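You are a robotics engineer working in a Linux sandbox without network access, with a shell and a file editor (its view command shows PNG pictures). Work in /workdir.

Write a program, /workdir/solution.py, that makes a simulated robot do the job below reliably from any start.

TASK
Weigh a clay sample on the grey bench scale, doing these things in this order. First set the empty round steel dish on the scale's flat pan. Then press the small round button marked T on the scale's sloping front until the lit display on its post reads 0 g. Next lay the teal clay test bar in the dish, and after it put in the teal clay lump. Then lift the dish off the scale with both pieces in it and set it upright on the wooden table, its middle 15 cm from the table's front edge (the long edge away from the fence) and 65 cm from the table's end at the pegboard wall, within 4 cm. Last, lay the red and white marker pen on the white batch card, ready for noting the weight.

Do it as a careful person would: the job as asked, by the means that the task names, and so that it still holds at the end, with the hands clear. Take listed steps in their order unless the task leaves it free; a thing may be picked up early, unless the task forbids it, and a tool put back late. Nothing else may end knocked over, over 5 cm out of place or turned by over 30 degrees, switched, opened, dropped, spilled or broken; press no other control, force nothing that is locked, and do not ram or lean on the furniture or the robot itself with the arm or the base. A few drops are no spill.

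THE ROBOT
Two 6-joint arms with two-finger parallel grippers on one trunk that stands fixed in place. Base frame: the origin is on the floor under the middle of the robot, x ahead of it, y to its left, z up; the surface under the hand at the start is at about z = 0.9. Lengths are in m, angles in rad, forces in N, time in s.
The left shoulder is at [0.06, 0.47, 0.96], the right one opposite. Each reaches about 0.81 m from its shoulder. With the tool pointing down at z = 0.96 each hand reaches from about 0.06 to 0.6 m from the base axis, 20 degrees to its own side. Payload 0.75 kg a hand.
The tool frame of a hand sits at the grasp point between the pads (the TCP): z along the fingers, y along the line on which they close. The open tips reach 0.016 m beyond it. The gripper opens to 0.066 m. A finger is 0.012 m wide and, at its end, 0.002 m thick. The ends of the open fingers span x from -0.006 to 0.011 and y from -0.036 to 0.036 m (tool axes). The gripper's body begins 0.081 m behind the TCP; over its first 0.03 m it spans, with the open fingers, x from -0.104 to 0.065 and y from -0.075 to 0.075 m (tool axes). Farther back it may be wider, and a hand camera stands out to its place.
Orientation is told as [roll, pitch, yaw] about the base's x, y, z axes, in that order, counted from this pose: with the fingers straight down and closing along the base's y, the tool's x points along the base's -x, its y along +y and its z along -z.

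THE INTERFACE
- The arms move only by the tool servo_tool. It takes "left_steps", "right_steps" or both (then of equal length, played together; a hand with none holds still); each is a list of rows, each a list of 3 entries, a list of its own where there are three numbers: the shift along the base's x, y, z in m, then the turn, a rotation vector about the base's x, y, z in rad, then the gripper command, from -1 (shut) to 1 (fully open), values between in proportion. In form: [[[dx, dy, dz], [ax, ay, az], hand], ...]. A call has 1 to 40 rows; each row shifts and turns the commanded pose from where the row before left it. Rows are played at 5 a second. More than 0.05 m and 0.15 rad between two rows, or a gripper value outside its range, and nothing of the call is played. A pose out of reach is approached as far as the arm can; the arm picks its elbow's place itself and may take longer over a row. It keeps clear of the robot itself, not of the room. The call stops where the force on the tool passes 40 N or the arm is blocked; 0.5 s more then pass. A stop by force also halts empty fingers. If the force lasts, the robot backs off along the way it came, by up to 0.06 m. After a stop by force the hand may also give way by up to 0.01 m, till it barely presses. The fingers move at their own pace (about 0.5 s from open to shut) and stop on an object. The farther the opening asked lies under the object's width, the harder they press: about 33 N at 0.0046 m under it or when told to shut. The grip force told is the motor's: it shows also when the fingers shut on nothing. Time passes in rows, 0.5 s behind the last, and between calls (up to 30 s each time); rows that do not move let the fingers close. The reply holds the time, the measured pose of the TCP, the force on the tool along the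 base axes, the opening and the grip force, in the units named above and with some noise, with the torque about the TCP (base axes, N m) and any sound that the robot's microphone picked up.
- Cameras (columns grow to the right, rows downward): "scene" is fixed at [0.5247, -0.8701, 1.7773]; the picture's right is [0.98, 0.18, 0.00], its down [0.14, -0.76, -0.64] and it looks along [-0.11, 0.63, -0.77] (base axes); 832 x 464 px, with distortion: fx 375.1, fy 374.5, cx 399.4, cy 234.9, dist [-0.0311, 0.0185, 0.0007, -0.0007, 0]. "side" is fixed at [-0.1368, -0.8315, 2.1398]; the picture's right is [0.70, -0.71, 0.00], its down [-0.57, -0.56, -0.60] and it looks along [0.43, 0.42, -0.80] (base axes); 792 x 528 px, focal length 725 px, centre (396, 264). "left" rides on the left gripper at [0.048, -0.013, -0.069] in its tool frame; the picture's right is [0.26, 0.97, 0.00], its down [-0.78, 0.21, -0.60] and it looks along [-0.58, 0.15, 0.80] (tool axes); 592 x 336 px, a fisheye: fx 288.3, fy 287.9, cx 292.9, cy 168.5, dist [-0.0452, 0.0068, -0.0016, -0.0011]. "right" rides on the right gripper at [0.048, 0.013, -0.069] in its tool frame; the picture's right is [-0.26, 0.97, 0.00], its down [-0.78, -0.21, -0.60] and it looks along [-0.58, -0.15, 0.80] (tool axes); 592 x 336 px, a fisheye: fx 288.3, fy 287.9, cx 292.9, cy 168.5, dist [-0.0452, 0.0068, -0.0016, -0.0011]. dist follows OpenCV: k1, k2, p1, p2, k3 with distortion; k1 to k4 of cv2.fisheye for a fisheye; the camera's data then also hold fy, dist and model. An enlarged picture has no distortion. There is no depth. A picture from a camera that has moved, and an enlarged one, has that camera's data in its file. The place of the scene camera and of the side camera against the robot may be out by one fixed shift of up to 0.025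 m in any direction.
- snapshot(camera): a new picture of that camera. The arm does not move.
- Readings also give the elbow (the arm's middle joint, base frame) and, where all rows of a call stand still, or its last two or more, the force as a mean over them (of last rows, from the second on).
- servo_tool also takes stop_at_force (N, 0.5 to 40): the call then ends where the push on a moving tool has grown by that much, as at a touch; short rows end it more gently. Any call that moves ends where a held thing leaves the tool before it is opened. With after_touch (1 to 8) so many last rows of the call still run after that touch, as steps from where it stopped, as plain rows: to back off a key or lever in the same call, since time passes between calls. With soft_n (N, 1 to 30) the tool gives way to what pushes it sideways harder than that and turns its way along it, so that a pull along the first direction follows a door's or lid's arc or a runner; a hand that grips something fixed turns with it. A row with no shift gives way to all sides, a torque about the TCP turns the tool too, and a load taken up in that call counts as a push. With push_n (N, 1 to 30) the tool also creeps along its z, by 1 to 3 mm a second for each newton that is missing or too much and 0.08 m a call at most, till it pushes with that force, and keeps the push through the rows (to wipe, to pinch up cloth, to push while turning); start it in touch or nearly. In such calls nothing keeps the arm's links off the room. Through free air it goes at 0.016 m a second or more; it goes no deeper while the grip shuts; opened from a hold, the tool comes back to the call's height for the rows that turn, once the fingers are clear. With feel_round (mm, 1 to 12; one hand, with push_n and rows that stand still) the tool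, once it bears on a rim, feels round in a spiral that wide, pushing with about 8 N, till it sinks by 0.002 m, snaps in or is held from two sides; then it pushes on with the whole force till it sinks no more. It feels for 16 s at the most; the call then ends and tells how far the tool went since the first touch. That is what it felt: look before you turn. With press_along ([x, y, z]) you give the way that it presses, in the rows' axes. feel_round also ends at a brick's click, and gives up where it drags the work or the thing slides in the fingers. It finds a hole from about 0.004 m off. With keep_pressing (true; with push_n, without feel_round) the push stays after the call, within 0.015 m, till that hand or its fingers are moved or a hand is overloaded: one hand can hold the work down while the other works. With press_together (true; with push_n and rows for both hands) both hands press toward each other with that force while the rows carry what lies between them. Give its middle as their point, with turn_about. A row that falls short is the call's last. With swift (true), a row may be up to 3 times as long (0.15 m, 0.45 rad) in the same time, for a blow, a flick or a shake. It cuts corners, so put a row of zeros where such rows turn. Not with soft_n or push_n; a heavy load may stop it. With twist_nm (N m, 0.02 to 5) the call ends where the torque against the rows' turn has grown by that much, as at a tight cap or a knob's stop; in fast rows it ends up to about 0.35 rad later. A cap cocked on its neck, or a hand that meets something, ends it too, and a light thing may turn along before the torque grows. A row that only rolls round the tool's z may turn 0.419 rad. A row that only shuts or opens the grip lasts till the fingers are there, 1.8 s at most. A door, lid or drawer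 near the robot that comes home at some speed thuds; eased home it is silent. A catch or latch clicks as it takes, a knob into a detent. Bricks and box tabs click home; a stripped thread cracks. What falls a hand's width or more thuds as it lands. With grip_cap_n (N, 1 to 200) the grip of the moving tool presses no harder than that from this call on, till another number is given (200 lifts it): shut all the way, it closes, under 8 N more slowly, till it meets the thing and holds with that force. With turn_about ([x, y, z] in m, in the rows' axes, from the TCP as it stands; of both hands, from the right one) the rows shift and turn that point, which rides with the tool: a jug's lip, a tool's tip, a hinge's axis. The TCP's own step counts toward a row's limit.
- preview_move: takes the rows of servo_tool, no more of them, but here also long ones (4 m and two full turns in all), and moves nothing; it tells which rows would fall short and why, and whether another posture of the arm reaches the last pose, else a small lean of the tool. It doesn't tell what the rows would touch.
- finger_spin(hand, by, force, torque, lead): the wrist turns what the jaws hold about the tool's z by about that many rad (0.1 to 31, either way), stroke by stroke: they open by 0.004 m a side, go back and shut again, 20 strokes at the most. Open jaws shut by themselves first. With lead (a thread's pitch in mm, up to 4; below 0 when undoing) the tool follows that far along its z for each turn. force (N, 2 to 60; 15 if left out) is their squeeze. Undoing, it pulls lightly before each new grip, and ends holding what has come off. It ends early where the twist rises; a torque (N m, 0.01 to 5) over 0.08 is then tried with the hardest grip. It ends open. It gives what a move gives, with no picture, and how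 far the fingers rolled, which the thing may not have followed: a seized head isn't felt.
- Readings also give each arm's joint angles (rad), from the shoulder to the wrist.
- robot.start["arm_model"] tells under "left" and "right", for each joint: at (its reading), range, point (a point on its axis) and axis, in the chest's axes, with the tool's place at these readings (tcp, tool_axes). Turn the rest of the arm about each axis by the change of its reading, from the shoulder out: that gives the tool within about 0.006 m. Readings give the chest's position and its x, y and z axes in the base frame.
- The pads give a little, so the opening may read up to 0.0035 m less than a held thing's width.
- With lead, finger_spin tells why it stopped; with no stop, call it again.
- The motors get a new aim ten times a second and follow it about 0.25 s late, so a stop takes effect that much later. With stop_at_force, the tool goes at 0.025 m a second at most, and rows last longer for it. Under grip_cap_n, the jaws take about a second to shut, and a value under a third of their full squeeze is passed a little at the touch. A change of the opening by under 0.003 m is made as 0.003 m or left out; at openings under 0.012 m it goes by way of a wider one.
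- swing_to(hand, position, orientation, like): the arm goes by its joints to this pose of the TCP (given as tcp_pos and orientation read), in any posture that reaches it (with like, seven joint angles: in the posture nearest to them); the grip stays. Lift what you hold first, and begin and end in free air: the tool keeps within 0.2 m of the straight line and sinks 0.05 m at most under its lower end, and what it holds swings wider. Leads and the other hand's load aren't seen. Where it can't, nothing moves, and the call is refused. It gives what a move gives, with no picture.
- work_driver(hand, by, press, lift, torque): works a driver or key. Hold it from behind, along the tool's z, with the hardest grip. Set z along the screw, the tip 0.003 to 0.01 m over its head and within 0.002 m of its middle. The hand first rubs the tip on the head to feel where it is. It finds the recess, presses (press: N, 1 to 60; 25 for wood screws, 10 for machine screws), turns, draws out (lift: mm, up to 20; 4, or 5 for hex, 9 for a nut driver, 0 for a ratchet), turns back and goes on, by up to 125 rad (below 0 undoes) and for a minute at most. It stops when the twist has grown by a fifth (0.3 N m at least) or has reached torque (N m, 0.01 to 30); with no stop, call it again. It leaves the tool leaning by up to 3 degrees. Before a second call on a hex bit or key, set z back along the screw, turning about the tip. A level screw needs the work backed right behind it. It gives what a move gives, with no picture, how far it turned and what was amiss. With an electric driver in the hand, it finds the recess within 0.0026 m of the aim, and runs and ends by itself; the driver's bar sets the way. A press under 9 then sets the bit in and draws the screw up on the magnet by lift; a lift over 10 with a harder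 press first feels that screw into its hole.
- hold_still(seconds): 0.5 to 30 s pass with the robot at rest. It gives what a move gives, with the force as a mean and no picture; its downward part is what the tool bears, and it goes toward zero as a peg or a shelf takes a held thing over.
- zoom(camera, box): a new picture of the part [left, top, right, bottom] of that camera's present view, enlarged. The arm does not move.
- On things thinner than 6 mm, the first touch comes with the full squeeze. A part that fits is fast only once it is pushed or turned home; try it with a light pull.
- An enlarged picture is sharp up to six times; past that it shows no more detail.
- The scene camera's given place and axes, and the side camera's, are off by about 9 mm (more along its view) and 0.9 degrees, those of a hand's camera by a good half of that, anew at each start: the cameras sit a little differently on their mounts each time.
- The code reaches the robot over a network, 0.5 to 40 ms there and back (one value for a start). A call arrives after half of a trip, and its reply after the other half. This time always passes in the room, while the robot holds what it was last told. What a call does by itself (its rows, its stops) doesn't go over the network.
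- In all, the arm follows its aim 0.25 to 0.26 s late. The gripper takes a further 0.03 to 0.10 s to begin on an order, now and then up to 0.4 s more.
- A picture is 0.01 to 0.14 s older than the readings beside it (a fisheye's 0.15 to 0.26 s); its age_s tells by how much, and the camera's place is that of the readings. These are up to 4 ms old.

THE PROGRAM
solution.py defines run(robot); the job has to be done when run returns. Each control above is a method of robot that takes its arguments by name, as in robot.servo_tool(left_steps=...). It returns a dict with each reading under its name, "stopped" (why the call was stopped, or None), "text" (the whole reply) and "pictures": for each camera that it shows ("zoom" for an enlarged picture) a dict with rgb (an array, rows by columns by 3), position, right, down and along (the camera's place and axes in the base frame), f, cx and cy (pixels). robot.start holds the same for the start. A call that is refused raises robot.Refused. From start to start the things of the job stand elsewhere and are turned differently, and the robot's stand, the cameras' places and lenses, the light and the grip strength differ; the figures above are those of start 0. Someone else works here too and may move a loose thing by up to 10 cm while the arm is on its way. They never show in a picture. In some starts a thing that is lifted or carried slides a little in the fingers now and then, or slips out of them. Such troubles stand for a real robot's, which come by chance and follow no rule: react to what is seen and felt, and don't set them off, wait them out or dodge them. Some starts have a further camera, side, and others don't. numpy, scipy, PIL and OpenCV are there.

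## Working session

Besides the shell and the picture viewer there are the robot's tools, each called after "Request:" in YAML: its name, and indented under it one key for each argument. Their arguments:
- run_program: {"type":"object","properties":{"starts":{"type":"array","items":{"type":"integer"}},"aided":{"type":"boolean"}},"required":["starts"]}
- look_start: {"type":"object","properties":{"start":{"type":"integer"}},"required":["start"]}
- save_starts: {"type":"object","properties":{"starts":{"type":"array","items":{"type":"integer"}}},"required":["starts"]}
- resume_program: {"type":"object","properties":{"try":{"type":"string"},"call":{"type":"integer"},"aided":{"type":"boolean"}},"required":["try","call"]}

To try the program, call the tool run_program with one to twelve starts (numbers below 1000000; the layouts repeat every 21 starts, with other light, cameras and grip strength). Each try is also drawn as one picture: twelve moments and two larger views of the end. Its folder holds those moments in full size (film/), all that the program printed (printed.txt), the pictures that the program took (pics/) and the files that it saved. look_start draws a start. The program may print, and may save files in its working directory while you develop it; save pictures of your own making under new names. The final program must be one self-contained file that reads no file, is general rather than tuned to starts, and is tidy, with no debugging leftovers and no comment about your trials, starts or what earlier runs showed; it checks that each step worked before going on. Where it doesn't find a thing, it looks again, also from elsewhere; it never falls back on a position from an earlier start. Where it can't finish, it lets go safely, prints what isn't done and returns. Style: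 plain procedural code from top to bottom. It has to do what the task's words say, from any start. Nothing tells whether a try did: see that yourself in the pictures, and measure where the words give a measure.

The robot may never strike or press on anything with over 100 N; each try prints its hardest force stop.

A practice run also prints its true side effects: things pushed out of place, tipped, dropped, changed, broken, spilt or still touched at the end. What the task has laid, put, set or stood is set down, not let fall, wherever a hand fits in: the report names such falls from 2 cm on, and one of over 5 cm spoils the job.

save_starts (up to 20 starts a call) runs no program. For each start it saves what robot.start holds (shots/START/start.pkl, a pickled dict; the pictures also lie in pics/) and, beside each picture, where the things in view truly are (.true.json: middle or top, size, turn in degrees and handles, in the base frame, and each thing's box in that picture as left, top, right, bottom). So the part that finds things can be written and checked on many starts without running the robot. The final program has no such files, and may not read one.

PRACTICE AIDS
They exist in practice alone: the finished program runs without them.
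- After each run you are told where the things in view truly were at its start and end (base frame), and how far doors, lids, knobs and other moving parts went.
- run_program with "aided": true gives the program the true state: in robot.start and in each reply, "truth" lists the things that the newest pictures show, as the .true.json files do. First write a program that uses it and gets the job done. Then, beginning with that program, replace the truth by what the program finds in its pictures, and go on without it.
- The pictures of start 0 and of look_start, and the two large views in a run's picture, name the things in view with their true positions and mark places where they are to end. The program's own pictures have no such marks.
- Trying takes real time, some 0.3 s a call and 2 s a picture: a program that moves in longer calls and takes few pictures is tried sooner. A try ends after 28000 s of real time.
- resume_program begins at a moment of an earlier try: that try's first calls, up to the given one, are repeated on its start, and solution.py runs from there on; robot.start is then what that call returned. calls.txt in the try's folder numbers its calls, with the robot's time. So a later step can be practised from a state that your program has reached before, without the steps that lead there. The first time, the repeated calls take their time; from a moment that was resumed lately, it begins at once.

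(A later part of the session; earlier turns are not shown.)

```bash
cd /workdir/dev; cat parts/85_act.py parts/90_job.py rec.py
```

```text
# ---------------------------------------------------------------- taking, carrying and setting down

BASE = {"bar": "dish", "lump": "dish", "pen": "card"}


def has_moved(world, name):
    """Whether the fixed cameras show a thing at a new place, which is then noted."""
    before, pictures = world[name], fixed_pictures(world)
    if not find(world, name, pictures, before, 0.01) and find(world, name, pictures, before):
        if np.linalg.norm(world[name][:2] - before[:2]) > 0.015:
            return True
    world[name] = world["last"][name] = before
    return False


def seen_shift(world, hand, name):
    """Looks at a thing again; gives its small shift (x, y, z, yaw, cant), or None if it is not there any more."""
    before, picture, shift = world[name], snapshot(world, hand), np.zeros(5)
    marks = before + DISH_RIM * RING + DISH_HEIGHT * UP if name == "dish" else posed(before, corners(HALF_SIZE[name]))
    if in_sight(world, picture, marks).mean() < 0.7:
        return None if has_moved(world, name) else shift
    if not find(world, name, [picture], before, 0.003):
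        return None
    shift[:3] = world[name][:3] - before[:3]
    if name in ("bar", "pen"):
        shift[3] = (world[name][3] - before[3] + np.pi / 2) % np.pi - np.pi / 2
    return shift if np.linalg.norm(shift[:3]) < 0.012 and abs(shift[3]) < 0.2 else None


def lift(world, hand):
    tcp, axes = true_pose(world, hand)
    vertical(world, hand, tcp, axes, [0.015, 0.03, 0.045, RISE])
    settle(world, hand, raised(hand, tcp, axes, RISE), axes, 0.008, 2)


def take(world, hand, name, grip, origin):
    """Grips a thing, once a look from above has shown it still there; gives its pose, or None."""
    tcp, axes = grip_pose(grip, origin)
    open_fingers(world, hand, HANDLING[name]["take"])
    shift = seen_shift(world, hand, name) if travel(world, hand, raised(hand, tcp, axes, RISE), axes) else None
    if shift is None or not reach(world, hand, *grip_pose(grip, origin + shift))[1]:
        return None
    tcp, axes = grip_pose(grip, origin + shift)
    blocked = (settle(world, hand, raised(hand, tcp, axes, 0.045), axes) or vertical(world, hand, tcp, axes, [0.03, 0.012])
               or settle(world, hand, tcp, axes, 0.0015, 3))
    if not blocked and np.linalg.norm(true_pose(world, hand)[0] - tcp) < 0.009:
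        set_fingers(world, hand, 0.0, grip_cap_n=HANDLING[name]["squeeze"])
        if has_load(world, hand):
            return origin + shift
        set_fingers(world, hand, HANDLING[name]["take"], grip_cap_n=200)
    lift(world, hand)
    world[name] = None
    return None


def carry(world, hand, name, grip, target, find_targets):
    """Brings a held thing over a target, which follows what it is to lie on; gives that target, or None."""
    for _ in range(3):
        tcp, axes = grip_pose(grip, target)
        if not travel(world, hand, raised(hand, tcp, axes, RISE), axes, name == "dish"):
            return None
        if find_targets is None or name not in BASE or not has_moved(world, BASE[name]):
            return target
        targets, cost = find_targets(world)
        cost = cost + grip_costs(world, hand, {key: value[None] for key, value in grip.items()}, targets, "release")[:, 0]
        if np.isinf(cost).all():
            return None
        target = targets[cost.argmin()]
    return None


def touch_down(world, hand, name):
    """Lowers a held thing till it rests."""
    for _ in range(6):
        before = true_pose(world, hand)[0]
        press_on(world, hand, -UP, HANDLING[name]["push"])
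        if not has_load(world, hand) or np.linalg.norm(true_pose(world, hand)[0] - before) < 0.002:
            return


def set_down(world, hand, name, grip, target):
    """Lowers a held thing on its target; if it meets something on the way, it is lifted again."""
    tcp, axes = grip_pose(grip, target)
    if not settle(world, hand, raised(hand, tcp, axes, 0.04), axes):
        settle(world, hand, tcp + 0.012 * UP, axes, 0.003, 2)
        touch_down(world, hand, name)
        if true_pose(world, hand)[0][2] - tcp[2] < HANDLING[name]["slide"]:
            return True
    vertical(world, hand, tcp, axes, [RISE])
    return False


def let_go(world, hand, name):
    opening = max(world["reply"][hand + "_width"] + 0.01, HANDLING[name]["release"] * (name in ("dish", "pen")))
    set_fingers(world, hand, min(opening, OPEN), grip_cap_n=200)
    world["load"][hand] = None


def move(name, find_targets, world):
    """One go at moving a thing to the best of its targets, or else back, with a look at where it has ended."""
    plan = choose_move(world, name, *with_hops(world, name, *find_targets(world)))
    if plan is None:
        world[name] = None
        world["fallen"].discard(name)
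        return
    hand, grip, origin, target = plan
    park(world, other(hand))
    origin = take(world, hand, name, grip, origin)
    if origin is None:
        return
    cargo = {thing: (world[thing][:3] - origin[:3]) @ about(2, origin[3]) for thing in with_contents(world, name)}
    world.update(dict.fromkeys(cargo))
    world["load"][hand] = grip["release"]
    lift(world, hand)
    for place, find_places in ((target, find_targets), (origin, None)):
        place = carry(world, hand, name, grip, place, find_places)
        if not has_load(world, hand) or (place is not None and set_down(world, hand, name, grip, place)):
            break
    else:
        touch_down(world, hand, name)
    tcp, axes = true_pose(world, hand)
    for thing, place in cargo.items():
        x, y, z = tcp + axes @ grip["axes"].T @ (place - grip["tcp"])
        world["last"][thing] = np.array([x, y, min(z, TABLE_Z + PAN_TOP)])
    world["fallen"].discard(name)
    if not has_load(world, hand):
        print(f"The {name} has slipped out of the fingers.")
        world["fallen"].add(name)
    let_go(world, hand, name)
    lift(world, hand)
    check_round(world, hand, world["last"][name])


# ---------------------------------------------------------------- setting the scale to zero

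def find_button(world, picture, guess):
    """The middle of the dark button on the scale's slope, near a guess; or None."""
    patch = plane_grid((-0.035, -0.035), (0.0355, 0.0355), 0.001, 0.0)
    grid = guess + patch @ (about(2, world["scale"][2]) @ about(1, -np.arcsin(BUTTON_AXIS[0]))).T
    radius, pixels = np.linalg.norm(patch, axis=-1), project(picture, grid)
    inside, around = (radius < 0.0085) * 1.0, ((radius > 0.0115) & (radius < 0.015)) * 1.0
    level = np.log(sample(picture["rgb"].astype(np.float32), pixels).mean(-1) + 10)
    score = cv2.filter2D(level, -1, around / around.sum() - inside / inside.sum())
    score *= (radius < 0.02) & shrunk(sample(clear_of_robot(world, picture), pixels) > 0.5, 25)
    return grid[np.unravel_index(score.argmax(), score.shape)] if score.max() > 0.25 else None


def largest_outline(mask):
    contours, _ = cv2.findContours(mask.astype(np.uint8), cv2.RETR_EXTERNAL, cv2.CHAIN_APPROX_NONE)
    return max(contours, key=cv2.contourArea, default=np.zeros((1, 1, 2), np.int32))


def display_reads_zero(world, picture):
    """Whether the whole green window is in view and shows two signs, the first a ring with one tall hole."""
    step = 0.0005
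    patch = plane_grid((-0.04, -0.075), (0.04, 0.075), step, 0.0)
    view = sample(picture["rgb"], project(picture, from_scale(world["scale"], DISPLAY - patch[..., ::-1])))
    left, top, width, height = cv2.boundingRect(largest_outline(shrunk(grown(chroma(view)[..., 1] < -1, 9), 9)))
    level = view[top:top + height, left:left + width].mean(-1)
    if width * step < 0.085:
        return False
    _, labels, stats, _ = cv2.connectedComponentsWithStats((level > 0.6 * level.max()).astype(np.uint8))
    signs = [k for k in np.argsort(stats[:, 0]) if k > 0 and stats[k, 3] * step > 0.012]
    if len(signs) != 2:
        return False
    ring = labels == signs[0]
    hole = cv2.fillPoly(np.zeros(ring.shape, np.uint8), [largest_outline(ring)], 1) & ~ring
    wide, tall = stats[signs[0], 2:4]
    return bool(wide < 0.9 * tall and cv2.boundingRect(largest_outline(hole))[3] > 0.45 * tall)


def press_button(world, hand, axes, force):
    """Presses T with the shut fingertips, once the hand camera has shown it."""
    button, way = from_scale(world["scale"], BUTTON), axes[:, 2]
    open_fingers(world, hand, OPEN)
    if travel(world, hand, button - axes @ FINGER_TIP - 0.055 * way, axes):
        button = find_button(world, snapshot(world, hand), button)
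        if button is not None:
            tcp = button - axes @ FINGER_TIP
            set_fingers(world, hand, 0.0)
            if not settle(world, hand, tcp - 0.025 * way, axes) and not settle(world, hand, tcp - 0.012 * way, axes, 0.0015):
                press_on(world, hand, way, force)
            settle(world, hand, tcp - 0.055 * way, axes, 0.008, 2)
            open_fingers(world, hand, OPEN)


def tare(world):
    """Presses T, a little harder each time, till the display reads 0 g."""
    facing = about(2, world["scale"][2])
    axes = tool_axes(world["scale"][2], np.arcsin(BUTTON_AXIS[0]), YAWS)
    tcp = from_scale(world["scale"], BUTTON - 0.03 * BUTTON_AXIS) - axes @ FINGER_TIP
    costs = {}
    for hand in SHOULDER:
        q, cost = posture_cost(world, hand, tcp, axes)
        costs[hand] = cost + 0.2 * np.abs(q[:, 5]) + gap_cost(arm_clearance(world, hand, q, hand_balls(OPEN)))
    hand = min(costs, key=lambda h: costs[h].min())
    park(world, other(hand))
    for force, aside in ((4, 0.0), (7, 0.3), (10, -0.3)):
        press_button(world, hand, axes[costs[hand].argmin()], force)
        pictures = look_at(world, hand, from_scale(world["scale"], DISPLAY), unit(facing @ [1, aside, 0]), 0.22)
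        world["tared"] = any(display_reads_zero(world, picture) for picture in pictures)
        if world["tared"]:
            return


# ---------------------------------------------------------------- the job

def dish_on_pan(world):
    return bool(on_pan(world, world["dish"]))


def set_dish_on_pan(world):
    """Moves the dish, from hand to hand if need be, to a spot on the pan where it can be filled."""
    for _ in range(4):
        spots, costs = dish_spots(world)
        finish = pan_cost(world, spots, costs)
        to_go = dish_routes(costs, contents_cost(world), finish)
        if finish[0] < to_go[0, 0] + 3 and "dish" not in world["fallen"]:
            return
        move("dish", lambda _: dish_targets(spots, to_go), world)
        if not locate(world, "dish"):
            return


def bar_in_dish(world):
    ends = posed(world["bar"], corners(HALF_SIZE["bar"]))
    return (np.linalg.norm(ends[:, :2] - world["dish"][:2], axis=1) < DISH_RIM).all()


def dish_at_goal(world):
    return np.linalg.norm(world["dish"] - goal_place(world)) < 0.027


def pen_on_card(world):
    offset = (world["pen"][:3] - world["card"][:3]) @ about(2, world["card"][3])
    return (np.abs(offset[:2]) < HALF_SIZE["card"][:2] - 0.01).all()


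def lump_in_dish(world):
    return in_dish(world, "lump")


def is_tared(world):
    return world["tared"]


def aim(words, thing, needs, is_met, work, goes=6):
    """A step of the job: the thing that it moves, the things whose places it needs, its check and its work."""
    return dict(words=words, thing=thing, needs=needs, is_met=is_met, work=work, goes=goes)


DISH_ON_PAN = aim("set the dish on the pan", "dish", ["dish"], dish_on_pan, set_dish_on_pan)
ZERO = aim("set the display to 0 g", None, [], is_tared, tare, goes=1)
BAR = aim("lay the bar in the dish", "bar", ["dish", "bar"], bar_in_dish, partial(move, "bar", bar_targets))
LUMP = aim("put the lump in the dish", "lump", ["dish", "lump"], lump_in_dish, partial(move, "lump", lump_targets))
DISH_AT_GOAL = aim("set the dish on the table", "dish", ["dish"], dish_at_goal, partial(move, "dish", goal_targets), goes=8)
PEN = aim("lay the pen on the card", "pen", ["pen", "card"], pen_on_card, partial(move, "pen", pen_targets))
WEIGHING, CLEARING = [DISH_ON_PAN, ZERO, BAR, LUMP], [BAR, LUMP, DISH_AT_GOAL, PEN]


def work_through(world, aims):
    """Works on the first aim that is not met, till all are; gives the aims from the one that it had to give up."""
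    goes = [0] * len(aims)
    while True:
        for k, step in enumerate(aims):
            if not all(locate(world, name) for name in step["needs"]):
                return aims[k:]
            if step["thing"] in world["fallen"] or not step["is_met"](world):
                break
        else:
            return []
        if goes[k] == step["goes"]:
            return aims[k:]
        goes[k] += 1
        if step["thing"]:
            check_round(world, nearest_hand(world[step["thing"]]), world[step["thing"]])
        if all(world[name] is not None for name in step["needs"]):
            step["work"](world)


def look_again(world):
    """With the hands clear, forgets the place of whatever the fixed cameras do not show there."""
    park(world, SHOULDER)
    pictures = fixed_pictures(world)
    for name in ("dish", "pen", "card"):
        find(world, name, pictures, world[name], 0.01)


def do_job(world):
    """Gives the aims that are not met."""
    if not look_round(world):
        return WEIGHING + CLEARING[2:]
    left = work_through(world, WEIGHING)
    if left:
        return left + CLEARING[2:]
    left = work_through(world, CLEARING)
    if left:
        return left
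    look_again(world)
    return work_through(world, CLEARING)


def run(robot):
    world = dict(dict.fromkeys(THINGS), robot=robot, reply=robot.start, calibration=np.zeros(len(CALIBRATION_SPREAD)),
                 opening=dict.fromkeys(SHOULDER, OPEN), load=dict.fromkeys(SHOULDER), last={}, wood={}, fallen=set(), tared=False)
    left = do_job(world)
    if "end" in world:
        park(world, SHOULDER)
    print("Not done: " + "; ".join(step["words"] for step in left) + "." if left else "The job is done.")


# ---- development only
import pickle, time, sys, traceback
np.set_printoptions(precision=4,suppress=True,linewidth=200)
TRUE_NAMES=dict(bar='clay test bar',lump='clay lump',pen='marker pen',card='batch card',dish='steel parts dish')
NO_SIDE=False
class Recorder:
    def __init__(self, robot):
        if NO_SIDE: robot.start['pictures'].pop('side',None)
        self.robot=robot; self.start=robot.start; self.Refused=robot.Refused; self.log=[('start',{},self.slim(robot.start))]; self.notes=[]; self.truth={}; self.worlds=[]; self.t0=time.time()
    def slim(self,r):
        r=dict(r); r.pop('text',None)
        r['pictures']={k:dict(p,rgb=cv2.imencode('.png',p['rgb'])[1]) for k,p in r.get('pictures',{}).items()}
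        return r
    def note(self,*a): self.notes.append('%3d %4.0fs '%(len(self.log)-1,time.time()-self.t0)+' '.join(str(x) for x in a))
    def __getattr__(self,name):
        def call(**kw):
            r=getattr(self.robot,name)(**kw); self.log.append((name,kw,self.slim(r)))
            for t in r.get('truth',[]) or []: self.truth[t['name']]=t
            if r.get('stopped'): self.note('STOPPED',r['stopped'])
            for k,v in r.items():
                if 'reach' in k or 'sound' in k or 'heard' in k: self.note('!!',k,v)
            return r
        return call
    def save(self):
        pickle.dump(self.log,open('log.pkl','wb')); open('notes.txt','w').write('\n'.join(self.notes)+'\n'); pickle.dump(self.worlds,open('worlds.pkl','wb'))
def _trace(fn,describe):
    inner=globals()[fn]
    def outer(world,*a,**k):
        R=world['robot']; n=len(R.log)-1
        if fn in('find','find_button','display_reads_zero','choose_move'): R.worlds.append((n,fn,[x for x in a if isinstance(x,(str,float,np.ndarray)) and np.size(x)<10],{key:(dict(v) if isinstance(v,dict) else v) for key,v in world.items() if key not in('robot','reply','fixed')}))
        out=inner(world,*a,**k)
        try: R.note(fn,'(from %d)'%n,describe(world,out,*a,**k))
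        except Exception as e: R.note(fn,'describe failed',repr(e))
        return out
    outer.__name__=fn; globals()[fn]=outer
def _find(w,out,name,pictures,near=None,radius=0):
    t=w['robot'].truth.get(TRUE_NAMES[name])
    err='' if not t or not out else 'err mm %s'%np.round((w[name][:2]-t['centre'][:2])*1000,1)+(' yaw %.0f'%((np.degrees(w[name][3])-t['yaw']+90)%180-90) if name!='dish' else '')
    return '%s %s %s'%(name,w[name],err)+(' TRUE %s yaw %s tilt %s'%(t['centre'],t['yaw'],t.get('tilt')) if t else '')
def _move(w,out,name,*a):
    if out is None: return name+' NONE'
    hand,grip,o,t=out
    return '%s %s tilt %.0f roll %d tcp %s stretch %.3f/%.3f from %s to %s'%(name,hand,np.degrees(np.arccos(-grip['axes'][2,2])),grip['axes'][1,1]<0,grip['tcp'],*[reach(w,hand,*grip_pose(grip,p))[2] for p in (o,t)],o,t)
def _err(w,out,hand,tcp,axes,*a):
    p,f=true_pose(w,hand); return '%s off mm %s deg %s force %s'%(out,np.round((p-tcp)*1000,1),np.round(np.degrees(turn_vector(f@axes.T)),1),np.round(w['reply'][hand+'_force'],1))
_trace('find',_find); _trace('choose_move',_move); _trace('settle',_err); _trace('travel',_err)
_trace('press_on',lambda w,out,hand,way,force:'%s way %s push %s tcp %s force %s width %.4f'%(out,np.round(unit(way),2),force,true_pose(w,hand)[0],np.round(w['reply'][hand+'_force'],1),w['reply'][hand+'_width']))
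_trace('has_moved',lambda w,out,name:(name,out)); _trace('set_down',lambda w,out,hand,name,grip,target:'%s z over %.4f'%(out,true_pose(w,hand)[0][2]-grip_pose(grip,target)[0][2]))
_trace('first_look',lambda w,out:(out,w['scale']))
_trace('set_fingers',lambda w,out,hand,opening,**k:'%.3f -> %.4f force %.1f'%(opening,w['reply'][hand+'_width'],w['reply'][hand+'_gripper_force']))
_trace('look_round',lambda w,out:'scale %s front %s end %s clutter %s'%(w['scale'],w.get('front'),w['end'],np.array(w['clutter'])))
for _n in ('find_button','display_reads_zero'):
    if _n in globals(): _trace(_n,lambda w,out,*a:out)
_run=run
def run(robot):
    robot=Recorder(robot)
    try: _run(robot)
    except Exception: print(traceback.format_exc()[-900:])
    finally: robot.save()
```

```bash
cd /workdir/dev; cat parts/55_find.py; cat /tmp/t42.out
```

```text
# ---------------------------------------------------------------- finding things in pictures

COLOURS = ("teal", "red", "white", "wood", "foreign")


def rod(x0, x1, radius):
    angles = np.linspace(0, 2 * np.pi, 12, endpoint=False)
    return np.array([(x, radius * np.cos(a), radius * np.sin(a)) for x in (x0, x1) for a in angles])


def corners(half):
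    return np.array(list(itertools.product((-1, 1), repeat=3))) * half


# Each thing as convex parts of one colour, in its own frame.
SHAPES = {"bar": [("teal", corners(HALF_SIZE["bar"]))],
          "lump": [("teal", unit(pose_grid(*[[-1, -0.35, 0.35, 1]] * 3)) * HALF_SIZE["lump"])],
          "pen": [("red", rod(0.019, 0.0675, 0.009)), ("white", rod(-0.057, 0.018, 0.008)),
                  ("red", rod(-0.0675, -0.058, 0.008))],
          "card": [("white", corners(HALF_SIZE["card"]))]}
COVERED_BY = {"lump": "bar", "card": "pen"}


def clear_of_robot(world, picture):
    """The pixels of a picture that the arms do not cover."""
    if "clear" not in picture["cache"]:
        covered = np.zeros(picture["rgb"].shape[:2], np.uint8)
        for hand, motors in picture["arms"].items():
            tcp, axes, elbow = arm_pose(hand, motors + joint_offsets(world, hand))
            balls = picture["balls"][hand]
            centres, radii = tcp + balls[:, :3] @ axes.T, balls[:, 3] + 0.001
            if hand != picture["camera"]:
                links = outline([[SHOULDER[hand], elbow, tcp - TOOL_LENGTH * axes[:, 2]]], 0.03)[0]
                centres, radii = np.r_[centres, links], np.r_[radii + 0.012, np.full(len(links), 0.06)]
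            distances = np.linalg.norm(centres - picture["position"], axis=1)
            for pixel, radius, distance in zip(project(picture, centres), radii, distances):
                if pixel[0] > -999 and distance > radius + 0.014:
                    cv2.circle(covered, (int(pixel[0]), int(pixel[1])), int(picture["f"] * radius / distance), 1, -1)
        picture["cache"]["clear"] = (~shrunk(grown(covered, 9), 7)).astype(np.float32)
    return picture["cache"]["clear"]


def colour_masks(world, picture):
    """One layer for each of COLOURS, judged against the wood as that camera sees it."""
    if "colours" not in picture["cache"]:
        image = cv2.GaussianBlur(picture["rgb"].astype(np.float32), (0, 0), 0.8)
        wood = world["wood"][picture["camera"]]
        warm, purple = np.moveaxis(chroma(image) - wood[:2], -1, 0)
        level = image.mean(-1) / wood[2]
        teal = (warm < -0.2) & (warm > -0.7) & (purple < -0.27 - warm) & (purple < 0.09) & (level > 0.22) & (level < 0.85)
        red = (purple > 0.35) & (warm > 0.1)
        white = (warm < -0.15) & (purple > 0.04) & (level > 0.85)
        bare = (np.abs(warm) < 0.12) & (np.abs(purple) < 0.08) & (level > 0.4)
        foreign = ((warm < -0.18) & (level < 0.85)) | (level < 0.2) | (np.abs(purple) > 0.25)
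        picture["cache"]["colours"] = np.dstack([teal, red, white, bare, foreign]).astype(np.uint8) * 255
    return picture["cache"]["colours"]


def in_sight(world, picture, points):
    """Which points a picture shows well, with nothing known in front of them."""
    eye = picture["position"]
    seen = sample(clear_of_robot(world, picture), project(picture, points)) > 0.5
    if picture["camera"] in SHOULDER:
        seen &= np.linalg.norm(points[..., :2] - eye[:2], axis=-1) < 2.5 * (eye[2] - points[..., 2])
    seen[seen] = ~hidden_by_scale(eye, points[seen], world["scale"], 0.0)
    return seen


def plane_colours(world, picture, grid):
    """The colours that a picture shows on a plane grid, and where it shows the plane at all."""
    eye, pixels, seen = picture["position"], project(picture, grid), in_sight(world, picture, grid)
    colours = {name: sample(colour_masks(world, picture)[..., k].copy(), pixels) / np.float32(255)
               for k, name in enumerate(COLOURS)}
    if world["dish"] is not None:
        dish = world["dish"]
        at_rim, here, at_floor = [np.linalg.norm(hit_plane(eye, grid - eye, z)[..., :2] - dish[:2], axis=-1)
                                  for z in (dish[2] + DISH_HEIGHT, grid[0, 0, 2], dish[2] + DISH_FLOOR)]
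        maybe_mirrored = (at_rim < DISH_RIM) & (at_floor > wall_radius(DISH_FLOOR)) & (colours["teal"] > 0)
        seen &= ((at_rim < DISH_RIM) == (here < DISH_FOOT + 0.003)) & ~maybe_mirrored
    return {name: colours[name] * seen for name in COLOURS}, seen


def fused_colours(world, pictures, grid):
    """The share of the pictures that show each colour on a plane grid, and how many see each cell."""
    total, count = {name: 0 for name in COLOURS}, 0
    for picture in pictures:
        colours, seen = plane_colours(world, picture, grid)
        total, count = {name: total[name] + colours[name] for name in COLOURS}, count + seen.astype(np.float32)
    return {name: total[name] / np.maximum(count, 1) for name in COLOURS}, count


def silhouette(points, eye, grid):
    """The cells of a plane grid that a convex body covers as seen from an eye."""
    cells = (hit_plane(eye, points - eye, grid[0, 0, 2]) - grid[0, 0])[:, 1::-1] / (grid[1, 0, 0] - grid[0, 0, 0])
    mask = np.zeros(grid.shape[:2], np.uint8)
    cv2.fillConvexPoly(mask, cv2.convexHull(np.round(cells * 16).astype(np.int32)), 1, shift=4)
    return mask


def narrow_way(points):
    """The direction across which a patch of points is narrowest."""
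    angles = np.radians(np.arange(0, 180, 3))
    across = points[:, :2] @ [-np.sin(angles), np.cos(angles)]
    return angles[np.ptp(np.percentile(across, (0.5, 99.5), 0), axis=0).argmin()]


def fit_shape(world, pictures, name, pose):
    """Fits a thing's silhouettes near a guess. Gives its pose, their overlap and the share seen of it."""
    size = HALF_SIZE[name][0] + 0.05
    grid = plane_grid(pose[:2] - size, pose[:2] + size, 0.001, pose[2])
    views = []
    for picture in pictures:
        colours, seen = plane_colours(world, picture, grid)
        eye = picture["position"]
        if name in COVERED_BY and world[COVERED_BY[name]] is not None:
            cover = np.concatenate([part for _, part in SHAPES[COVERED_BY[name]]])
            seen &= ~grown(silhouette(posed(world[COVERED_BY[name]], cover), eye, grid), 7)
        if seen.mean() > 0.2:
            views.append((eye, seen, [(colours[colour] * seen, part) for colour, part in SHAPES[name]]))
    gains = [(eye, (2 * hits - seen).astype(np.float32), part) for eye, seen, parts in views for hits, part in parts]

    def score(poses):
        return np.array([sum(cv2.sumElems(gain * silhouette(posed(p, part), eye, grid))[0] for eye, gain, part in gains)
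                         for p in poses])

    if not views:
        return pose, 0.0, 0.0
    pose, _ = best_near(score, pose, [0.004, 0.004, 0, 0.4 if name == "lump" else 0.12], 5)
    common, either, share = 0, 1, 0
    for eye, seen, parts in views:
        masks = [silhouette(posed(pose, part), eye, grid) > 0 for _, part in parts]
        whole = np.any(masks, 0)
        around = grown(whole, 21) & ~grown(whole, 5)
        share = max(share, seen[whole].mean())
        common += np.array([hits[mask].sum() for (hits, _), mask in zip(parts, masks)])
        either += np.array([seen[mask].sum() for mask in masks]) + parts[0][0][around].sum()
    patch = (views[0][2][0][0] > 0.5) & (np.linalg.norm(grid - pose[:3], axis=-1) < 0.028)
    if name == "lump" and patch.any():
        pose = np.r_[pose[:3], narrow_way(grid[patch])]
    return pose, (common / either)[:2].min(), share


def shape_guesses(world, pictures, name, low, high, floor):
    """The likeliest poses of a thing that lies at a height within a rectangle, by its footprint."""
    step = 0.003
    grid = plane_grid(np.array(low) - 0.06, np.array(high) + 0.06, step, floor + HALF_SIZE[name][2])
    colours, count = fused_colours(world, pictures, grid)
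    known = np.minimum(count, 1)
    patch, above = plane_grid((-0.09, -0.09), (0.091, 0.091), step, 0.0), 1e3 * UP
    yaws = np.radians([0] if name == "lump" else np.arange(0, 360 if name == "pen" else 180, 12))
    scores = []
    for yaw in yaws:
        masks = [silhouette(part @ about(2, yaw).T, above, patch).astype(np.float32) for _, part in SHAPES[name]]
        whole = np.any(masks, 0)
        ring = (grown(whole, 11) & ~grown(whole, 5)).astype(np.float32)
        score = sum(cv2.filter2D(2 * colours[colour] - known, -1, mask) for (colour, _), mask in zip(SHAPES[name], masks))
        scores.append((score - 0.5 * cv2.filter2D(colours[SHAPES[name][0][0]], -1, ring)) / whole.sum())
    score = np.where(((grid[..., :2] >= low) & (grid[..., :2] <= high)).all(-1), np.max(scores, 0), -1)
    if name == "lump" and world["bar"] is not None:
        score[thing_distance("bar", world["bar"], grid) < 0.008] = -1
    guesses = []
    while score.max() > -0.1 and score.max() != 0 and len(guesses) < 3:
        cell = np.unravel_index(score.argmax(), score.shape)
        guesses.append(np.r_[grid[cell], yaws[np.argmax([s[cell] for s in scores])]])
        score[np.linalg.norm(grid - grid[cell], axis=-1) < 0.05] = -1
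    return guesses


def search_areas(world, name, near=None, radius=0.0):
    """Rectangles, with their heights, of the table, the pan and the dish in which a thing may lie."""
    pan = from_scale(world["scale"], [0, 0, PAN_TOP])
    areas = [(np.array([world["front"], world["end"] - TABLE_LENGTH]) + 0.01,
              np.array([world["front"] + TABLE_DEPTH - 0.03, world["end"] - 0.07]), TABLE_Z)]
    if name != "card":
        areas.append((pan[:2] - [0.11, 0.15], pan[:2] + [0.11, 0.15], pan[2]))
    if name in ("bar", "lump") and world["dish"] is not None:
        areas.append((world["dish"][:2] - 0.05, world["dish"][:2] + 0.05, world["dish"][2] + DISH_FLOOR))
    if near is not None:
        areas = [(np.maximum(low, near[:2] - radius), np.minimum(high, near[:2] + radius), z) for low, high, z in areas]
    return [(low, high, z) for low, high, z in areas if (low < high).all()]


def over_dish(world, point):
    return world["dish"] is not None and np.linalg.norm(point[:2] - world["dish"][:2]) < DISH_FOOT - 0.008


def in_dish(world, name):
    return world[name] is not None and over_dish(world, world[name])


def has_room(world, name, pose):
    """Whether a thing can lie at a pose: on the dish's floor, or else clear of the dish and the scale."""
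    dish = world["dish"]
    if dish is not None and np.isclose(pose[2] - HALF_SIZE[name][2], dish[2] + DISH_FLOOR):
        return over_dish(world, pose)
    under_dish = dish is not None and thing_distance(name, pose, np.r_[dish[:2], pose[2]]) < DISH_FOOT - 0.012
    return scale_distance(world["scale"], pose[:3]) > 0 and not under_dish


def find_shape(world, pictures, name, near, radius):
    """The pose (x, y, z, yaw) of the bar, lump, pen or card, or None."""
    found = []
    for low, high, floor in search_areas(world, name, near, radius):
        for guess in shape_guesses(world, pictures, name, low, high, floor):
            if has_room(world, name, guess):
                sharp = sorted(pictures, key=lambda p: np.linalg.norm(p["position"] - guess[:3]) / p["f"])
                sharp = [p for p in sharp if in_sight(world, p, posed(guess, corners(HALF_SIZE[name]) / 2)).mean() > 0.4]
                found.append(fit_shape(world, sharp[:3], name, guess))
    found = [(overlap, pose) for pose, overlap, share in found if min(overlap, share) > 0.55 and has_room(world, name, pose)]
    return max(found, key=lambda f: f[0])[1] if found else None


def dish_score(world, pictures, bases, width):
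    """How well the circles of the rim and the floor lie on edges, for many places of the dish."""
    angles = np.linspace(0, 2 * np.pi, 32 if len(bases) > 500 else 90, endpoint=False)
    outward = np.stack([np.cos(angles), np.sin(angles), 0 * angles], 1)
    circles = np.r_[DISH_RIM * outward + DISH_HEIGHT * UP, DISH_FOOT * outward[::2] + 0.001 * UP]
    tangents = np.cross(UP, np.r_[outward, outward[::2]])
    total, count = np.zeros(len(bases)), np.zeros(len(bases))
    for picture in pictures:
        shown = np.flatnonzero(in_picture(picture, project(picture, bases), -0.3 * picture["f"]))
        if picture["camera"] in SHOULDER:
            shown = shown[np.linalg.norm(bases[shown] - picture["position"], axis=1) < 0.5]
        if len(shown):
            points = bases[shown, None] + circles
            distance = np.median(np.linalg.norm(bases[shown] - picture["position"], axis=1))
            blur = np.clip(np.round(width * picture["f"] / distance), 1, 5)
            seen = in_sight(world, picture, points)
            total[shown] += (edge_fit(picture, points, tangents, blur) * seen).mean(-1)
            count[shown] += seen.mean(-1)
    return total / (np.maximum(count, 0.6) + 1e-9)


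def find_dish(world, pictures, near, radius):
    """The middle of the upright dish's base, or None."""
    found = []
    for low, high, floor in search_areas(world, "dish", near, radius):
        bases = plane_grid(low, high, 0.007, floor).reshape(-1, 3)
        bases = bases[scale_distance(world["scale"], bases + 0.06 * UP) > 0.05]
        scores = dish_score(world, pictures, bases, 0.004) if len(bases) else []
        for _ in range(4 if len(bases) else 0):
            base = bases[scores.argmax()]
            scores[np.linalg.norm(bases - base, axis=1) < 0.02] = -1
            for width in (0.002, 0.0008):
                base, fit = best_near(lambda b: dish_score(world, pictures, b, width), base, [width, width, 0], 2)
            found.append((fit, base))
    fit, base = max(found, key=lambda f: f[0], default=(0, None))
    return base if fit > 0.27 else None


def table_edges(world, pictures):
    """The x of the table's front edge and the y of its end at the wall; None where not seen."""
    grid = plane_grid((0.08, -0.6), (0.85, 1.25), 0.003, TABLE_Z)
    edges = []
    for axis, inward, span in ((0, 1, (0.1, 0.45)), (1, -1, (0.5, 1.2))):
        places = grid[:, 0, 0] if axis == 0 else grid[0, :, 1]
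        step, count = np.zeros(len(places)), np.zeros(len(places))
        for picture in pictures:
            colours, seen = plane_colours(world, picture, grid)
            wood, seen = np.moveaxis(colours["wood"], axis, 0), np.moveaxis(seen, axis, 0)
            over_table = (inward * (picture["position"][axis] - places) > 0)[:, None]
            for gap in (1, 2, 4, 8):
                both = np.roll(seen, gap, 0) & np.roll(seen, -gap, 0)
                weight = both * np.where(over_table, 1.0, 0.2)
                step += (inward * (np.roll(wood, -gap, 0) - np.roll(wood, gap, 0)) * weight).sum(1)
                count += weight.sum(1)
        score = np.where((places > span[0]) & (places < span[1]), step / (count + 200), 0)
        edges.append(places[score.argmax()] if score.max() > 0.2 else None)
    return edges


def find_clutter(world, pictures):
    """Circles and heights (x, y, radius, height) round whatever else stands on the table."""
    low, high, _ = search_areas(world, "card")[0]
    grid = plane_grid(low + 0.02, high, 0.004, TABLE_Z + 0.025)
    colours, count = fused_colours(world, pictures, grid)
    other = shrunk(grown(colours["foreign"] > 0.6, 5), 5) & (room_distance(dict(world, clutter=[]), grid, ["table"]) > 0.035)
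    if world["dish"] is not None:
        other &= np.linalg.norm(grid - world["dish"], axis=-1) > DISH_RIM
    contours, _ = cv2.findContours(shrunk(other, 4).astype(np.uint8), cv2.RETR_EXTERNAL, cv2.CHAIN_APPROX_NONE)
    circles = [cv2.minEnclosingCircle(contour) for contour in contours if cv2.contourArea(contour) > 12]
    return [(*grid[int(row), int(column), :2], min(0.004 * radius + 0.012, 0.08), 0.085) for (column, row), radius in circles]
```

Request:
run_program:
  starts: [0,4,7,14,17,1,2,3,5,6,9,10]
  aided: true

```text
start 0: the program ran to its end; ended at 561 s after 257 calls; force stops 0; side effects: none; picture: runs/021_start0/film.png
truly, at the start (base frame, m): steel parts dish middle [0.535, 0.077, 0.921], turned -141.0 degrees; bench scale pan top [0.479, -0.26, 1.005], turned -90.0 degrees; bench scale tare button middle [0.315, -0.32, 0.964], slid to -0.0 (shut 0.0, open 0.002); clay test bar middle [0.602, -0.519, 0.912], turned 53.0 degrees; clay lump middle [0.362, -0.608, 0.909], turned -121.0 degrees; marker pen middle [0.551, -0.62, 0.909], turned 166.0 degrees; batch card middle [0.693, -0.532, 0.901], turned 83.0 degrees; bench scale middle [0.459, -0.26, 1.11], turned -90.0 degrees
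truly, at the end (base frame, m): steel parts dish middle [0.419, 0.032, 0.921], turned -87.0 degrees; bench scale pan top [0.479, -0.26, 1.005], turned -90.0 degrees; bench scale tare button middle [0.315, -0.32, 0.964], slid to -0.0 (shut 0.0, open 0.002); clay test bar middle [0.418, 0.043, 0.926], turned 176.0 degrees; clay lump middle [0.417, 0.002, 0.923], turned 62.0 degrees; side table top [0.635, -0.12, 0.9], turned -90.0 degrees; marker pen middle [0.693, -0.534, 0.911], turned -173.0 degrees; batch card middle [0.702, -0.584, 0.901], turned 90.0 degrees; bench scale middle [0.459, -0.26, 1.11], turned -90.0 degrees
truly, parts that move: bench scale tare button slides from 0 (shut) to 2 (open) mm: -0 at the start, -0 to 2 on the way, -0 at the end
The job is done.

start 4: the program ran to its end; ended at 645 s after 326 calls; force stops 0; side effects: none; picture: runs/021_start4/film.png
truly, at the start (base frame, m): steel parts dish middle [0.734, 0.309, 0.921], turned 155.0 degrees; bench scale pan top [0.671, -0.06, 1.005], turned -90.0 degrees; bench scale tare button middle [0.507, -0.12, 0.964], slid to -0.0 (shut 0.0, open 0.002); clay test bar middle [0.668, -0.298, 0.912], turned 164.0 degrees; clay lump middle [0.525, -0.34, 0.909], turned 64.0 degrees; side table top [0.635, 0.08, 0.9], turned -90.0 degrees; marker pen middle [0.59, -0.515, 0.909], turned 19.0 degrees; batch card middle [0.806, -0.381, 0.901], turned 27.0 degrees; bench scale middle [0.651, -0.06, 1.11], turned -90.0 degrees
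truly, at the end (base frame, m): steel parts dish middle [0.426, 0.242, 0.921], turned 163.0 degrees; bench scale pan top [0.671, -0.06, 1.005], turned -90.0 degrees; bench scale tare button middle [0.507, -0.12, 0.964], slid to -0.0 (shut 0.0, open 0.002); clay test bar middle [0.444, 0.254, 0.926], turned -57.0 degrees; clay lump middle [0.404, 0.225, 0.923], turned 93.0 degrees; side table top [0.635, 0.08, 0.9], turned -90.0 degrees; marker pen middle [0.774, -0.398, 0.911], turned 11.0 degrees; batch card middle [0.807, -0.381, 0.901], turned 27.0 degrees
truly, parts that move: bench scale tare button slides from 0 (shut) to 2 (open) mm: -0 at the start, -0 to 2 on the way, -0 at the end
The job is done.

start 7: the program ran to its end; ended at 373 s after 186 calls; force stops 0; side effects: none; picture: runs/021_start7/film.png
truly, at the start (base frame, m): steel parts dish middle [0.744, 0.254, 0.921], turned -81.0 degrees; bench scale pan top [0.614, -0.01, 1.005], turned -90.0 degrees; bench scale tare button middle [0.45, -0.07, 0.964], slid to -0.0 (shut 0.0, open 0.002); clay test bar middle [0.585, -0.237, 0.912], turned -107.0 degrees; clay lump middle [0.487, -0.372, 0.909], turned 180.0 degrees; marker pen middle [0.587, -0.465, 0.909], turned 1.0 degrees; batch card middle [0.771, -0.359, 0.901], turned 140.0 degrees; bench scale middle [0.594, -0.01, 1.11], turned -90.0 degrees
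truly, at the end (base frame, m): steel parts dish middle [0.575, -0.019, 1.026], turned -94.0 degrees; bench scale pan top [0.614, -0.01, 1.005], turned -90.0 degrees; bench scale tare button middle [0.45, -0.07, 0.964], slid to -0.0 (shut 0.0, open 0.002); clay test bar middle [0.572, -0.019, 1.031], turned -158.0 degrees; clay lump middle [0.487, -0.372, 0.909], turned 180.0 degrees; marker pen middle [0.587, -0.465, 0.909], turned 1.0 degrees; batch card middle [0.771, -0.359, 0.901], turned 140.0 degrees
truly, parts that move: bench scale tare button slides from 0 (shut) to 2 (open) mm: -0 at the start, -0 to 2 on the way, -0 at the end
Not done: put the lump in the dish; set the dish on the table; lay the pen on the card.

start 14: the program ran to its end; ended at 701 s after 351 calls; force stops 0; side effects: none; picture: runs/021_start14/film.png
truly, at the start (base frame, m): steel parts dish middle [0.665, 0.23, 0.921], turned 179.0 degrees; bench scale pan top [0.646, -0.11, 1.005], turned -90.0 degrees; bench scale tare button middle [0.482, -0.17, 0.964], slid to -0.0 (shut 0.0, open 0.002); clay test bar middle [0.626, -0.345, 0.912], turned 103.0 degrees; clay lump middle [0.517, -0.46, 0.909], turned 41.0 degrees; marker pen middle [0.63, -0.524, 0.909], turned -85.0 degrees; batch card middle [0.721, -0.463, 0.901], turned 109.0 degrees; bench scale middle [0.626, -0.11, 1.11], turned -90.0 degrees
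truly, at the end (base frame, m): steel parts dish middle [0.372, 0.183, 0.921], turned 179.0 degrees; bench scale pan top [0.646, -0.11, 1.005], turned -90.0 degrees; bench scale tare button middle [0.482, -0.17, 0.964], slid to -0.0 (shut 0.0, open 0.002); clay test bar middle [0.376, 0.193, 0.926], turned 143.0 degrees; clay lump middle [0.365, 0.153, 0.923], turned -106.0 degrees; marker pen middle [0.724, -0.464, 0.911], turned -25.0 degrees; batch card middle [0.722, -0.463, 0.901], turned 109.0 degrees
truly, parts that move: bench scale tare button slides from 0 (shut) to 2 (open) mm: -0 at the start, -0 to 2 on the way, -0 at the end
The job is done.

start 17: the program ran to its end; ended at 662 s after 337 calls; force stops 0; side effects: none; picture: runs/021_start17/film.png
truly, at the start (base frame, m): steel parts dish middle [0.755, 0.325, 0.921], turned -173.0 degrees; bench scale pan top [0.621, -0.06, 1.005], turned -90.0 degrees; bench scale tare button middle [0.457, -0.12, 0.964], slid to -0.0 (shut 0.0, open 0.002); clay test bar middle [0.581, -0.398, 0.912], turned -79.0 degrees; clay lump middle [0.543, -0.275, 0.909], turned -104.0 degrees; marker pen middle [0.7, -0.5, 0.909], turned -110.0 degrees; batch card middle [0.805, -0.32, 0.901], turned 128.0 degrees; bench scale middle [0.601, -0.06, 1.11], turned -90.0 degrees
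truly, at the end (base frame, m): steel parts dish middle [0.417, 0.236, 0.921], turned 159.0 degrees; bench scale pan top [0.621, -0.06, 1.005], turned -90.0 degrees; bench scale tare button middle [0.457, -0.12, 0.964], slid to -0.0 (shut 0.0, open 0.002); clay test bar middle [0.42, 0.238, 0.926], turned 165.0 degrees; clay lump middle [0.399, 0.203, 0.923], turned -144.0 degrees; marker pen middle [0.79, -0.312, 0.912], turned -173.0 degrees; batch card middle [0.806, -0.32, 0.901], turned 128.0 degrees
truly, parts that move: bench scale tare button slides from 0 (shut) to 2 (open) mm: -0 at the start, -0 to 2 on the way, -0 at the end
The job is done.

start 1: the program ran to its end; ended at 621 s after 330 calls; force stops 0; side effects: none; picture: runs/021_start1/film.png
truly, at the start (base frame, m): steel parts dish middle [0.633, 0.264, 0.921], turned 0.0 degrees; bench scale pan top [0.542, -0.11, 1.005], turned -90.0 degrees; bench scale tare button middle [0.378, -0.17, 0.964], slid to -0.0 (shut 0.0, open 0.002); clay test bar middle [0.537, -0.373, 0.912], turned 30.0 degrees; clay lump middle [0.375, -0.33, 0.909], turned -136.0 degrees; side table top [0.585, 0.03, 0.9], turned -90.0 degrees; marker pen middle [0.45, -0.507, 0.909], turned 99.0 degrees; batch card middle [0.789, -0.434, 0.901], turned 18.0 degrees; bench scale middle [0.522, -0.11, 1.11], turned -90.0 degrees
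truly, at the end (base frame, m): steel parts dish middle [0.372, 0.187, 0.921], turned 20.0 degrees; bench scale pan top [0.542, -0.11, 1.005], turned -90.0 degrees; bench scale tare button middle [0.378, -0.17, 0.964], slid to -0.0 (shut 0.0, open 0.002); clay test bar middle [0.368, 0.19, 0.926], turned 77.0 degrees; clay lump middle [0.402, 0.169, 0.923], turned -48.0 degrees; side table top [0.585, 0.03, 0.9], turned -90.0 degrees; marker pen middle [0.766, -0.435, 0.912], turned -175.0 degrees; batch card middle [0.782, -0.432, 0.901], turned 18.0 degrees
truly, parts that move: bench scale tare button slides from 0 (shut) to 2 (open) mm: -0 at the start, -0 to 2 on the way, -0 at the end
The lump has slipped out of the fingers.
The pen has slipped out of the fingers.
The job is done.

start 2: the program ran to its end; ended at 616 s after 288 calls; force stops 0; side effects: none; picture: runs/021_start2/film.png
truly, at the start (base frame, m): steel parts dish middle [0.551, 0.144, 0.921], turned -172.0 degrees; bench scale pan top [0.51, -0.218, 1.005], turned -90.0 degrees; bench scale tare button middle [0.346, -0.278, 0.964], slid to -0.0 (shut 0.0, open 0.002); clay test bar middle [0.574, -0.45, 0.912], turned 168.0 degrees; clay lump middle [0.37, -0.484, 0.909], turned -175.0 degrees; side table top [0.585, 0.03, 0.9], turned -90.0 degrees; marker pen middle [0.41, -0.57, 0.909], turned -178.0 degrees; batch card middle [0.726, -0.532, 0.901], turned 44.0 degrees; bench scale middle [0.49, -0.218, 1.11], turned -90.0 degrees
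truly, at the end (base frame, m): steel parts dish middle [0.371, 0.182, 0.921], turned -154.0 degrees; bench scale pan top [0.51, -0.218, 1.005], turned -90.0 degrees; bench scale tare button middle [0.346, -0.278, 0.964], slid to -0.0 (shut 0.0, open 0.002); clay test bar middle [0.361, 0.187, 0.926], turned -91.0 degrees; clay lump middle [0.399, 0.182, 0.923], turned -26.0 degrees; side table top [0.585, 0.03, 0.9], turned -90.0 degrees; marker pen middle [0.729, -0.532, 0.911], turned 29.0 degrees; batch card middle [0.726, -0.532, 0.901], turned 44.0 degrees; bench scale middle [0.49, -0.218, 1.11], turned -90.0 degrees
truly, parts that move: bench scale tare button slides from 0 (shut) to 2 (open) mm: -0 at the start, -0 to 2 on the way, -0 at the end
The job is done.

start 3: the program ran to its end; ended at 561 s after 269 calls; force stops 0; side effects: none; picture: runs/021_start3/film.png
truly, at the start (base frame, m): steel parts dish middle [0.656, 0.272, 0.921], turned -168.0 degrees; bench scale pan top [0.51, -0.114, 1.005], turned -90.0 degrees; bench scale tare button middle [0.346, -0.174, 0.964], slid to -0.0 (shut 0.0, open 0.002); clay test bar middle [0.548, -0.368, 0.912], turned -95.0 degrees; clay lump middle [0.47, -0.329, 0.909], turned -86.0 degrees; marker pen middle [0.416, -0.495, 0.909], turned 144.0 degrees; batch card middle [0.74, -0.409, 0.901], turned 147.0 degrees; bench scale middle [0.49, -0.114, 1.11], turned -90.0 degrees
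truly, at the end (base frame, m): steel parts dish middle [0.37, 0.285, 0.921], turned -156.0 degrees; bench scale pan top [0.51, -0.114, 1.005], turned -90.0 degrees; bench scale tare button middle [0.346, -0.174, 0.964], slid to -0.0 (shut 0.0, open 0.002); clay test bar middle [0.38, 0.293, 0.926], turned -48.0 degrees; clay lump middle [0.358, 0.255, 0.923], turned -114.0 degrees; side table top [0.585, 0.13, 0.9], turned -90.0 degrees; marker pen middle [0.738, -0.411, 0.911], turned 163.0 degrees; batch card middle [0.733, -0.411, 0.901], turned 147.0 degrees
truly, parts that move: bench scale tare button slides from 0 (shut) to 2 (open) mm: -0 at the start, -0 to 2 on the way, -0 at the end
The job is done.

start 5: the program ran to its end; ended at 617 s after 317 calls; force stops 0; side effects: none; picture: runs/021_start5/film.png
truly, at the start (base frame, m): steel parts dish middle [0.656, 0.178, 0.921], turned 170.0 degrees; bench scale pan top [0.591, -0.16, 1.005], turned -90.0 degrees; bench scale tare button middle [0.427, -0.22, 0.964], slid to -0.0 (shut 0.0, open 0.002); clay test bar middle [0.642, -0.423, 0.912], turned -165.0 degrees; clay lump middle [0.471, -0.379, 0.909], turned 170.0 degrees; marker pen middle [0.644, -0.518, 0.909], turned -150.0 degrees; batch card middle [0.796, -0.438, 0.901], turned -90.0 degrees; bench scale middle [0.571, -0.16, 1.11], turned -90.0 degrees
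truly, at the end (base frame, m): steel parts dish middle [0.577, -0.192, 1.026], turned 110.0 degrees; bench scale pan top [0.591, -0.16, 1.005], turned -90.0 degrees; bench scale tare button middle [0.427, -0.22, 0.964], slid to -0.0 (shut 0.0, open 0.002); clay test bar middle [0.589, -0.195, 1.031], turned -120.0 degrees; clay lump middle [0.477, -0.358, 0.909], turned 179.0 degrees; side table top [0.635, -0.02, 0.9], turned -90.0 degrees; marker pen middle [0.644, -0.518, 0.909], turned -150.0 degrees; batch card middle [0.796, -0.438, 0.901], turned -90.0 degrees
truly, parts that move: bench scale tare button slides from 0 (shut) to 2 (open) mm: -0 at the start, -0 to 2 on the way, -0 at the end
The lump has slipped out of the fingers.
The lump has slipped out of the fingers.
The lump has slipped out of the fingers.
The lump has slipped out of the fingers.
The lump has slipped out of the fingers.
The lump has slipped out of the fingers.
Not done: put the lump in the dish; set the dish on the table; lay the pen on the card.

start 6: the program ran to its end; ended at 538 s after 265 calls; force stops 0; side effects: none; picture: runs/021_start6/film.png
truly, at the start (base frame, m): steel parts dish middle [0.596, 0.263, 0.921], turned -21.0 degrees; bench scale pan top [0.56, -0.071, 1.005], turned -90.0 degrees; bench scale tare button middle [0.396, -0.131, 0.964], slid to -0.0 (shut 0.0, open 0.002); clay test bar middle [0.545, -0.352, 0.912], turned -11.0 degrees; clay lump middle [0.396, -0.327, 0.909], turned 83.0 degrees; side table top [0.635, 0.13, 0.9], turned -90.0 degrees; marker pen middle [0.492, -0.486, 0.909], turned -30.0 degrees; batch card middle [0.78, -0.333, 0.901], turned 86.0 degrees; bench scale middle [0.54, -0.071, 1.11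], turned -90.0 degrees
truly, at the end (base frame, m): steel parts dish middle [0.417, 0.283, 0.921], turned 5.0 degrees; bench scale pan top [0.56, -0.071, 1.005], turned -90.0 degrees; bench scale tare button middle [0.396, -0.131, 0.964], slid to -0.0 (shut 0.0, open 0.002); clay test bar middle [0.418, 0.287, 0.926], turned 116.0 degrees; clay lump middle [0.388, 0.26, 0.923], turned 36.0 degrees; side table top [0.635, 0.13, 0.9], turned -90.0 degrees; marker pen middle [0.778, -0.335, 0.911], turned 11.0 degrees; batch card middle [0.77, -0.335, 0.901], turned 86.0 degrees
truly, parts that move: bench scale tare button slides from 0 (shut) to 2 (open) mm: -0 at the start, -0 to 2 on the way, -0 at the end
The job is done.

start 9: the program ran to its end; ended at 592 s after 309 calls; force stops 0; side effects: none; picture: runs/021_start9/film.png
truly, at the start (base frame, m): steel parts dish middle [0.621, 0.269, 0.921], turned -90.0 degrees; bench scale pan top [0.51, -0.067, 1.005], turned -90.0 degrees; bench scale tare button middle [0.346, -0.127, 0.964], slid to -0.0 (shut 0.0, open 0.002); clay test bar middle [0.49, -0.288, 0.912], turned 131.0 degrees; clay lump middle [0.382, -0.298, 0.909], turned -40.0 degrees; marker pen middle [0.489, -0.516, 0.909], turned 34.0 degrees; batch card middle [0.643, -0.477, 0.901], turned -175.0 degrees; bench scale middle [0.49, -0.067, 1.11], turned -90.0 degrees
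truly, at the end (base frame, m): steel parts dish middle [0.363, 0.177, 0.921], turned -134.0 degrees; bench scale pan top [0.51, -0.067, 1.005], turned -90.0 degrees; bench scale tare button middle [0.346, -0.127, 0.964], slid to -0.0 (shut 0.0, open 0.002); clay test bar middle [0.36, 0.183, 0.926], turned 15.0 degrees; clay lump middle [0.363, 0.145, 0.923], turned -101.0 degrees; marker pen middle [0.643, -0.479, 0.911], turned 5.0 degrees; batch card middle [0.641, -0.476, 0.901], turned -175.0 degrees
truly, parts that move: bench scale tare button slides from 0 (shut) to 2 (open) mm: -0 at the start, -0 to 2 on the way, -0 at the end
The dish has slipped out of the fingers.
The job is done.

start 10: the program ran to its end; ended at 650 s after 332 calls; force stops 0; side effects: none; picture: runs/021_start10/film.png
truly, at the start (base frame, m): steel parts dish middle [0.719, 0.363, 0.921], turned 167.0 degrees; bench scale pan top [0.568, -0.01, 1.005], turned -90.0 degrees; bench scale tare button middle [0.404, -0.07, 0.964], slid to -0.0 (shut 0.0, open 0.002); clay test bar middle [0.565, -0.288, 0.912], turned -14.0 degrees; clay lump middle [0.46, -0.226, 0.909], turned 57.0 degrees; side table top [0.585, 0.13, 0.9], turned -90.0 degrees; marker pen middle [0.556, -0.416, 0.909], turned -69.0 degrees; batch card middle [0.711, -0.318, 0.901], turned 104.0 degrees; bench scale middle [0.548, -0.01, 1.11], turned -90.0 degrees
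truly, at the end (base frame, m): steel parts dish middle [0.37, 0.279, 0.921], turned -155.0 degrees; bench scale pan top [0.568, -0.01, 1.005], turned -90.0 degrees; bench scale tare button middle [0.404, -0.07, 0.964], slid to -0.0 (shut 0.0, open 0.002); clay test bar middle [0.383, 0.284, 0.926], turned 101.0 degrees; clay lump middle [0.347, 0.26, 0.923], turned 25.0 degrees; side table top [0.585, 0.13, 0.9], turned -90.0 degrees; marker pen middle [0.712, -0.32, 0.911], turned -15.0 degrees; batch card middle [0.709, -0.318, 0.901], turned 105.0 degrees
truly, parts that move: bench scale tare button slides from 0 (shut) to 2 (open) mm: -0 at the start, -0 to 2 on the way, -0 at the end
The dish has slipped out of the fingers.
The job is done.
```

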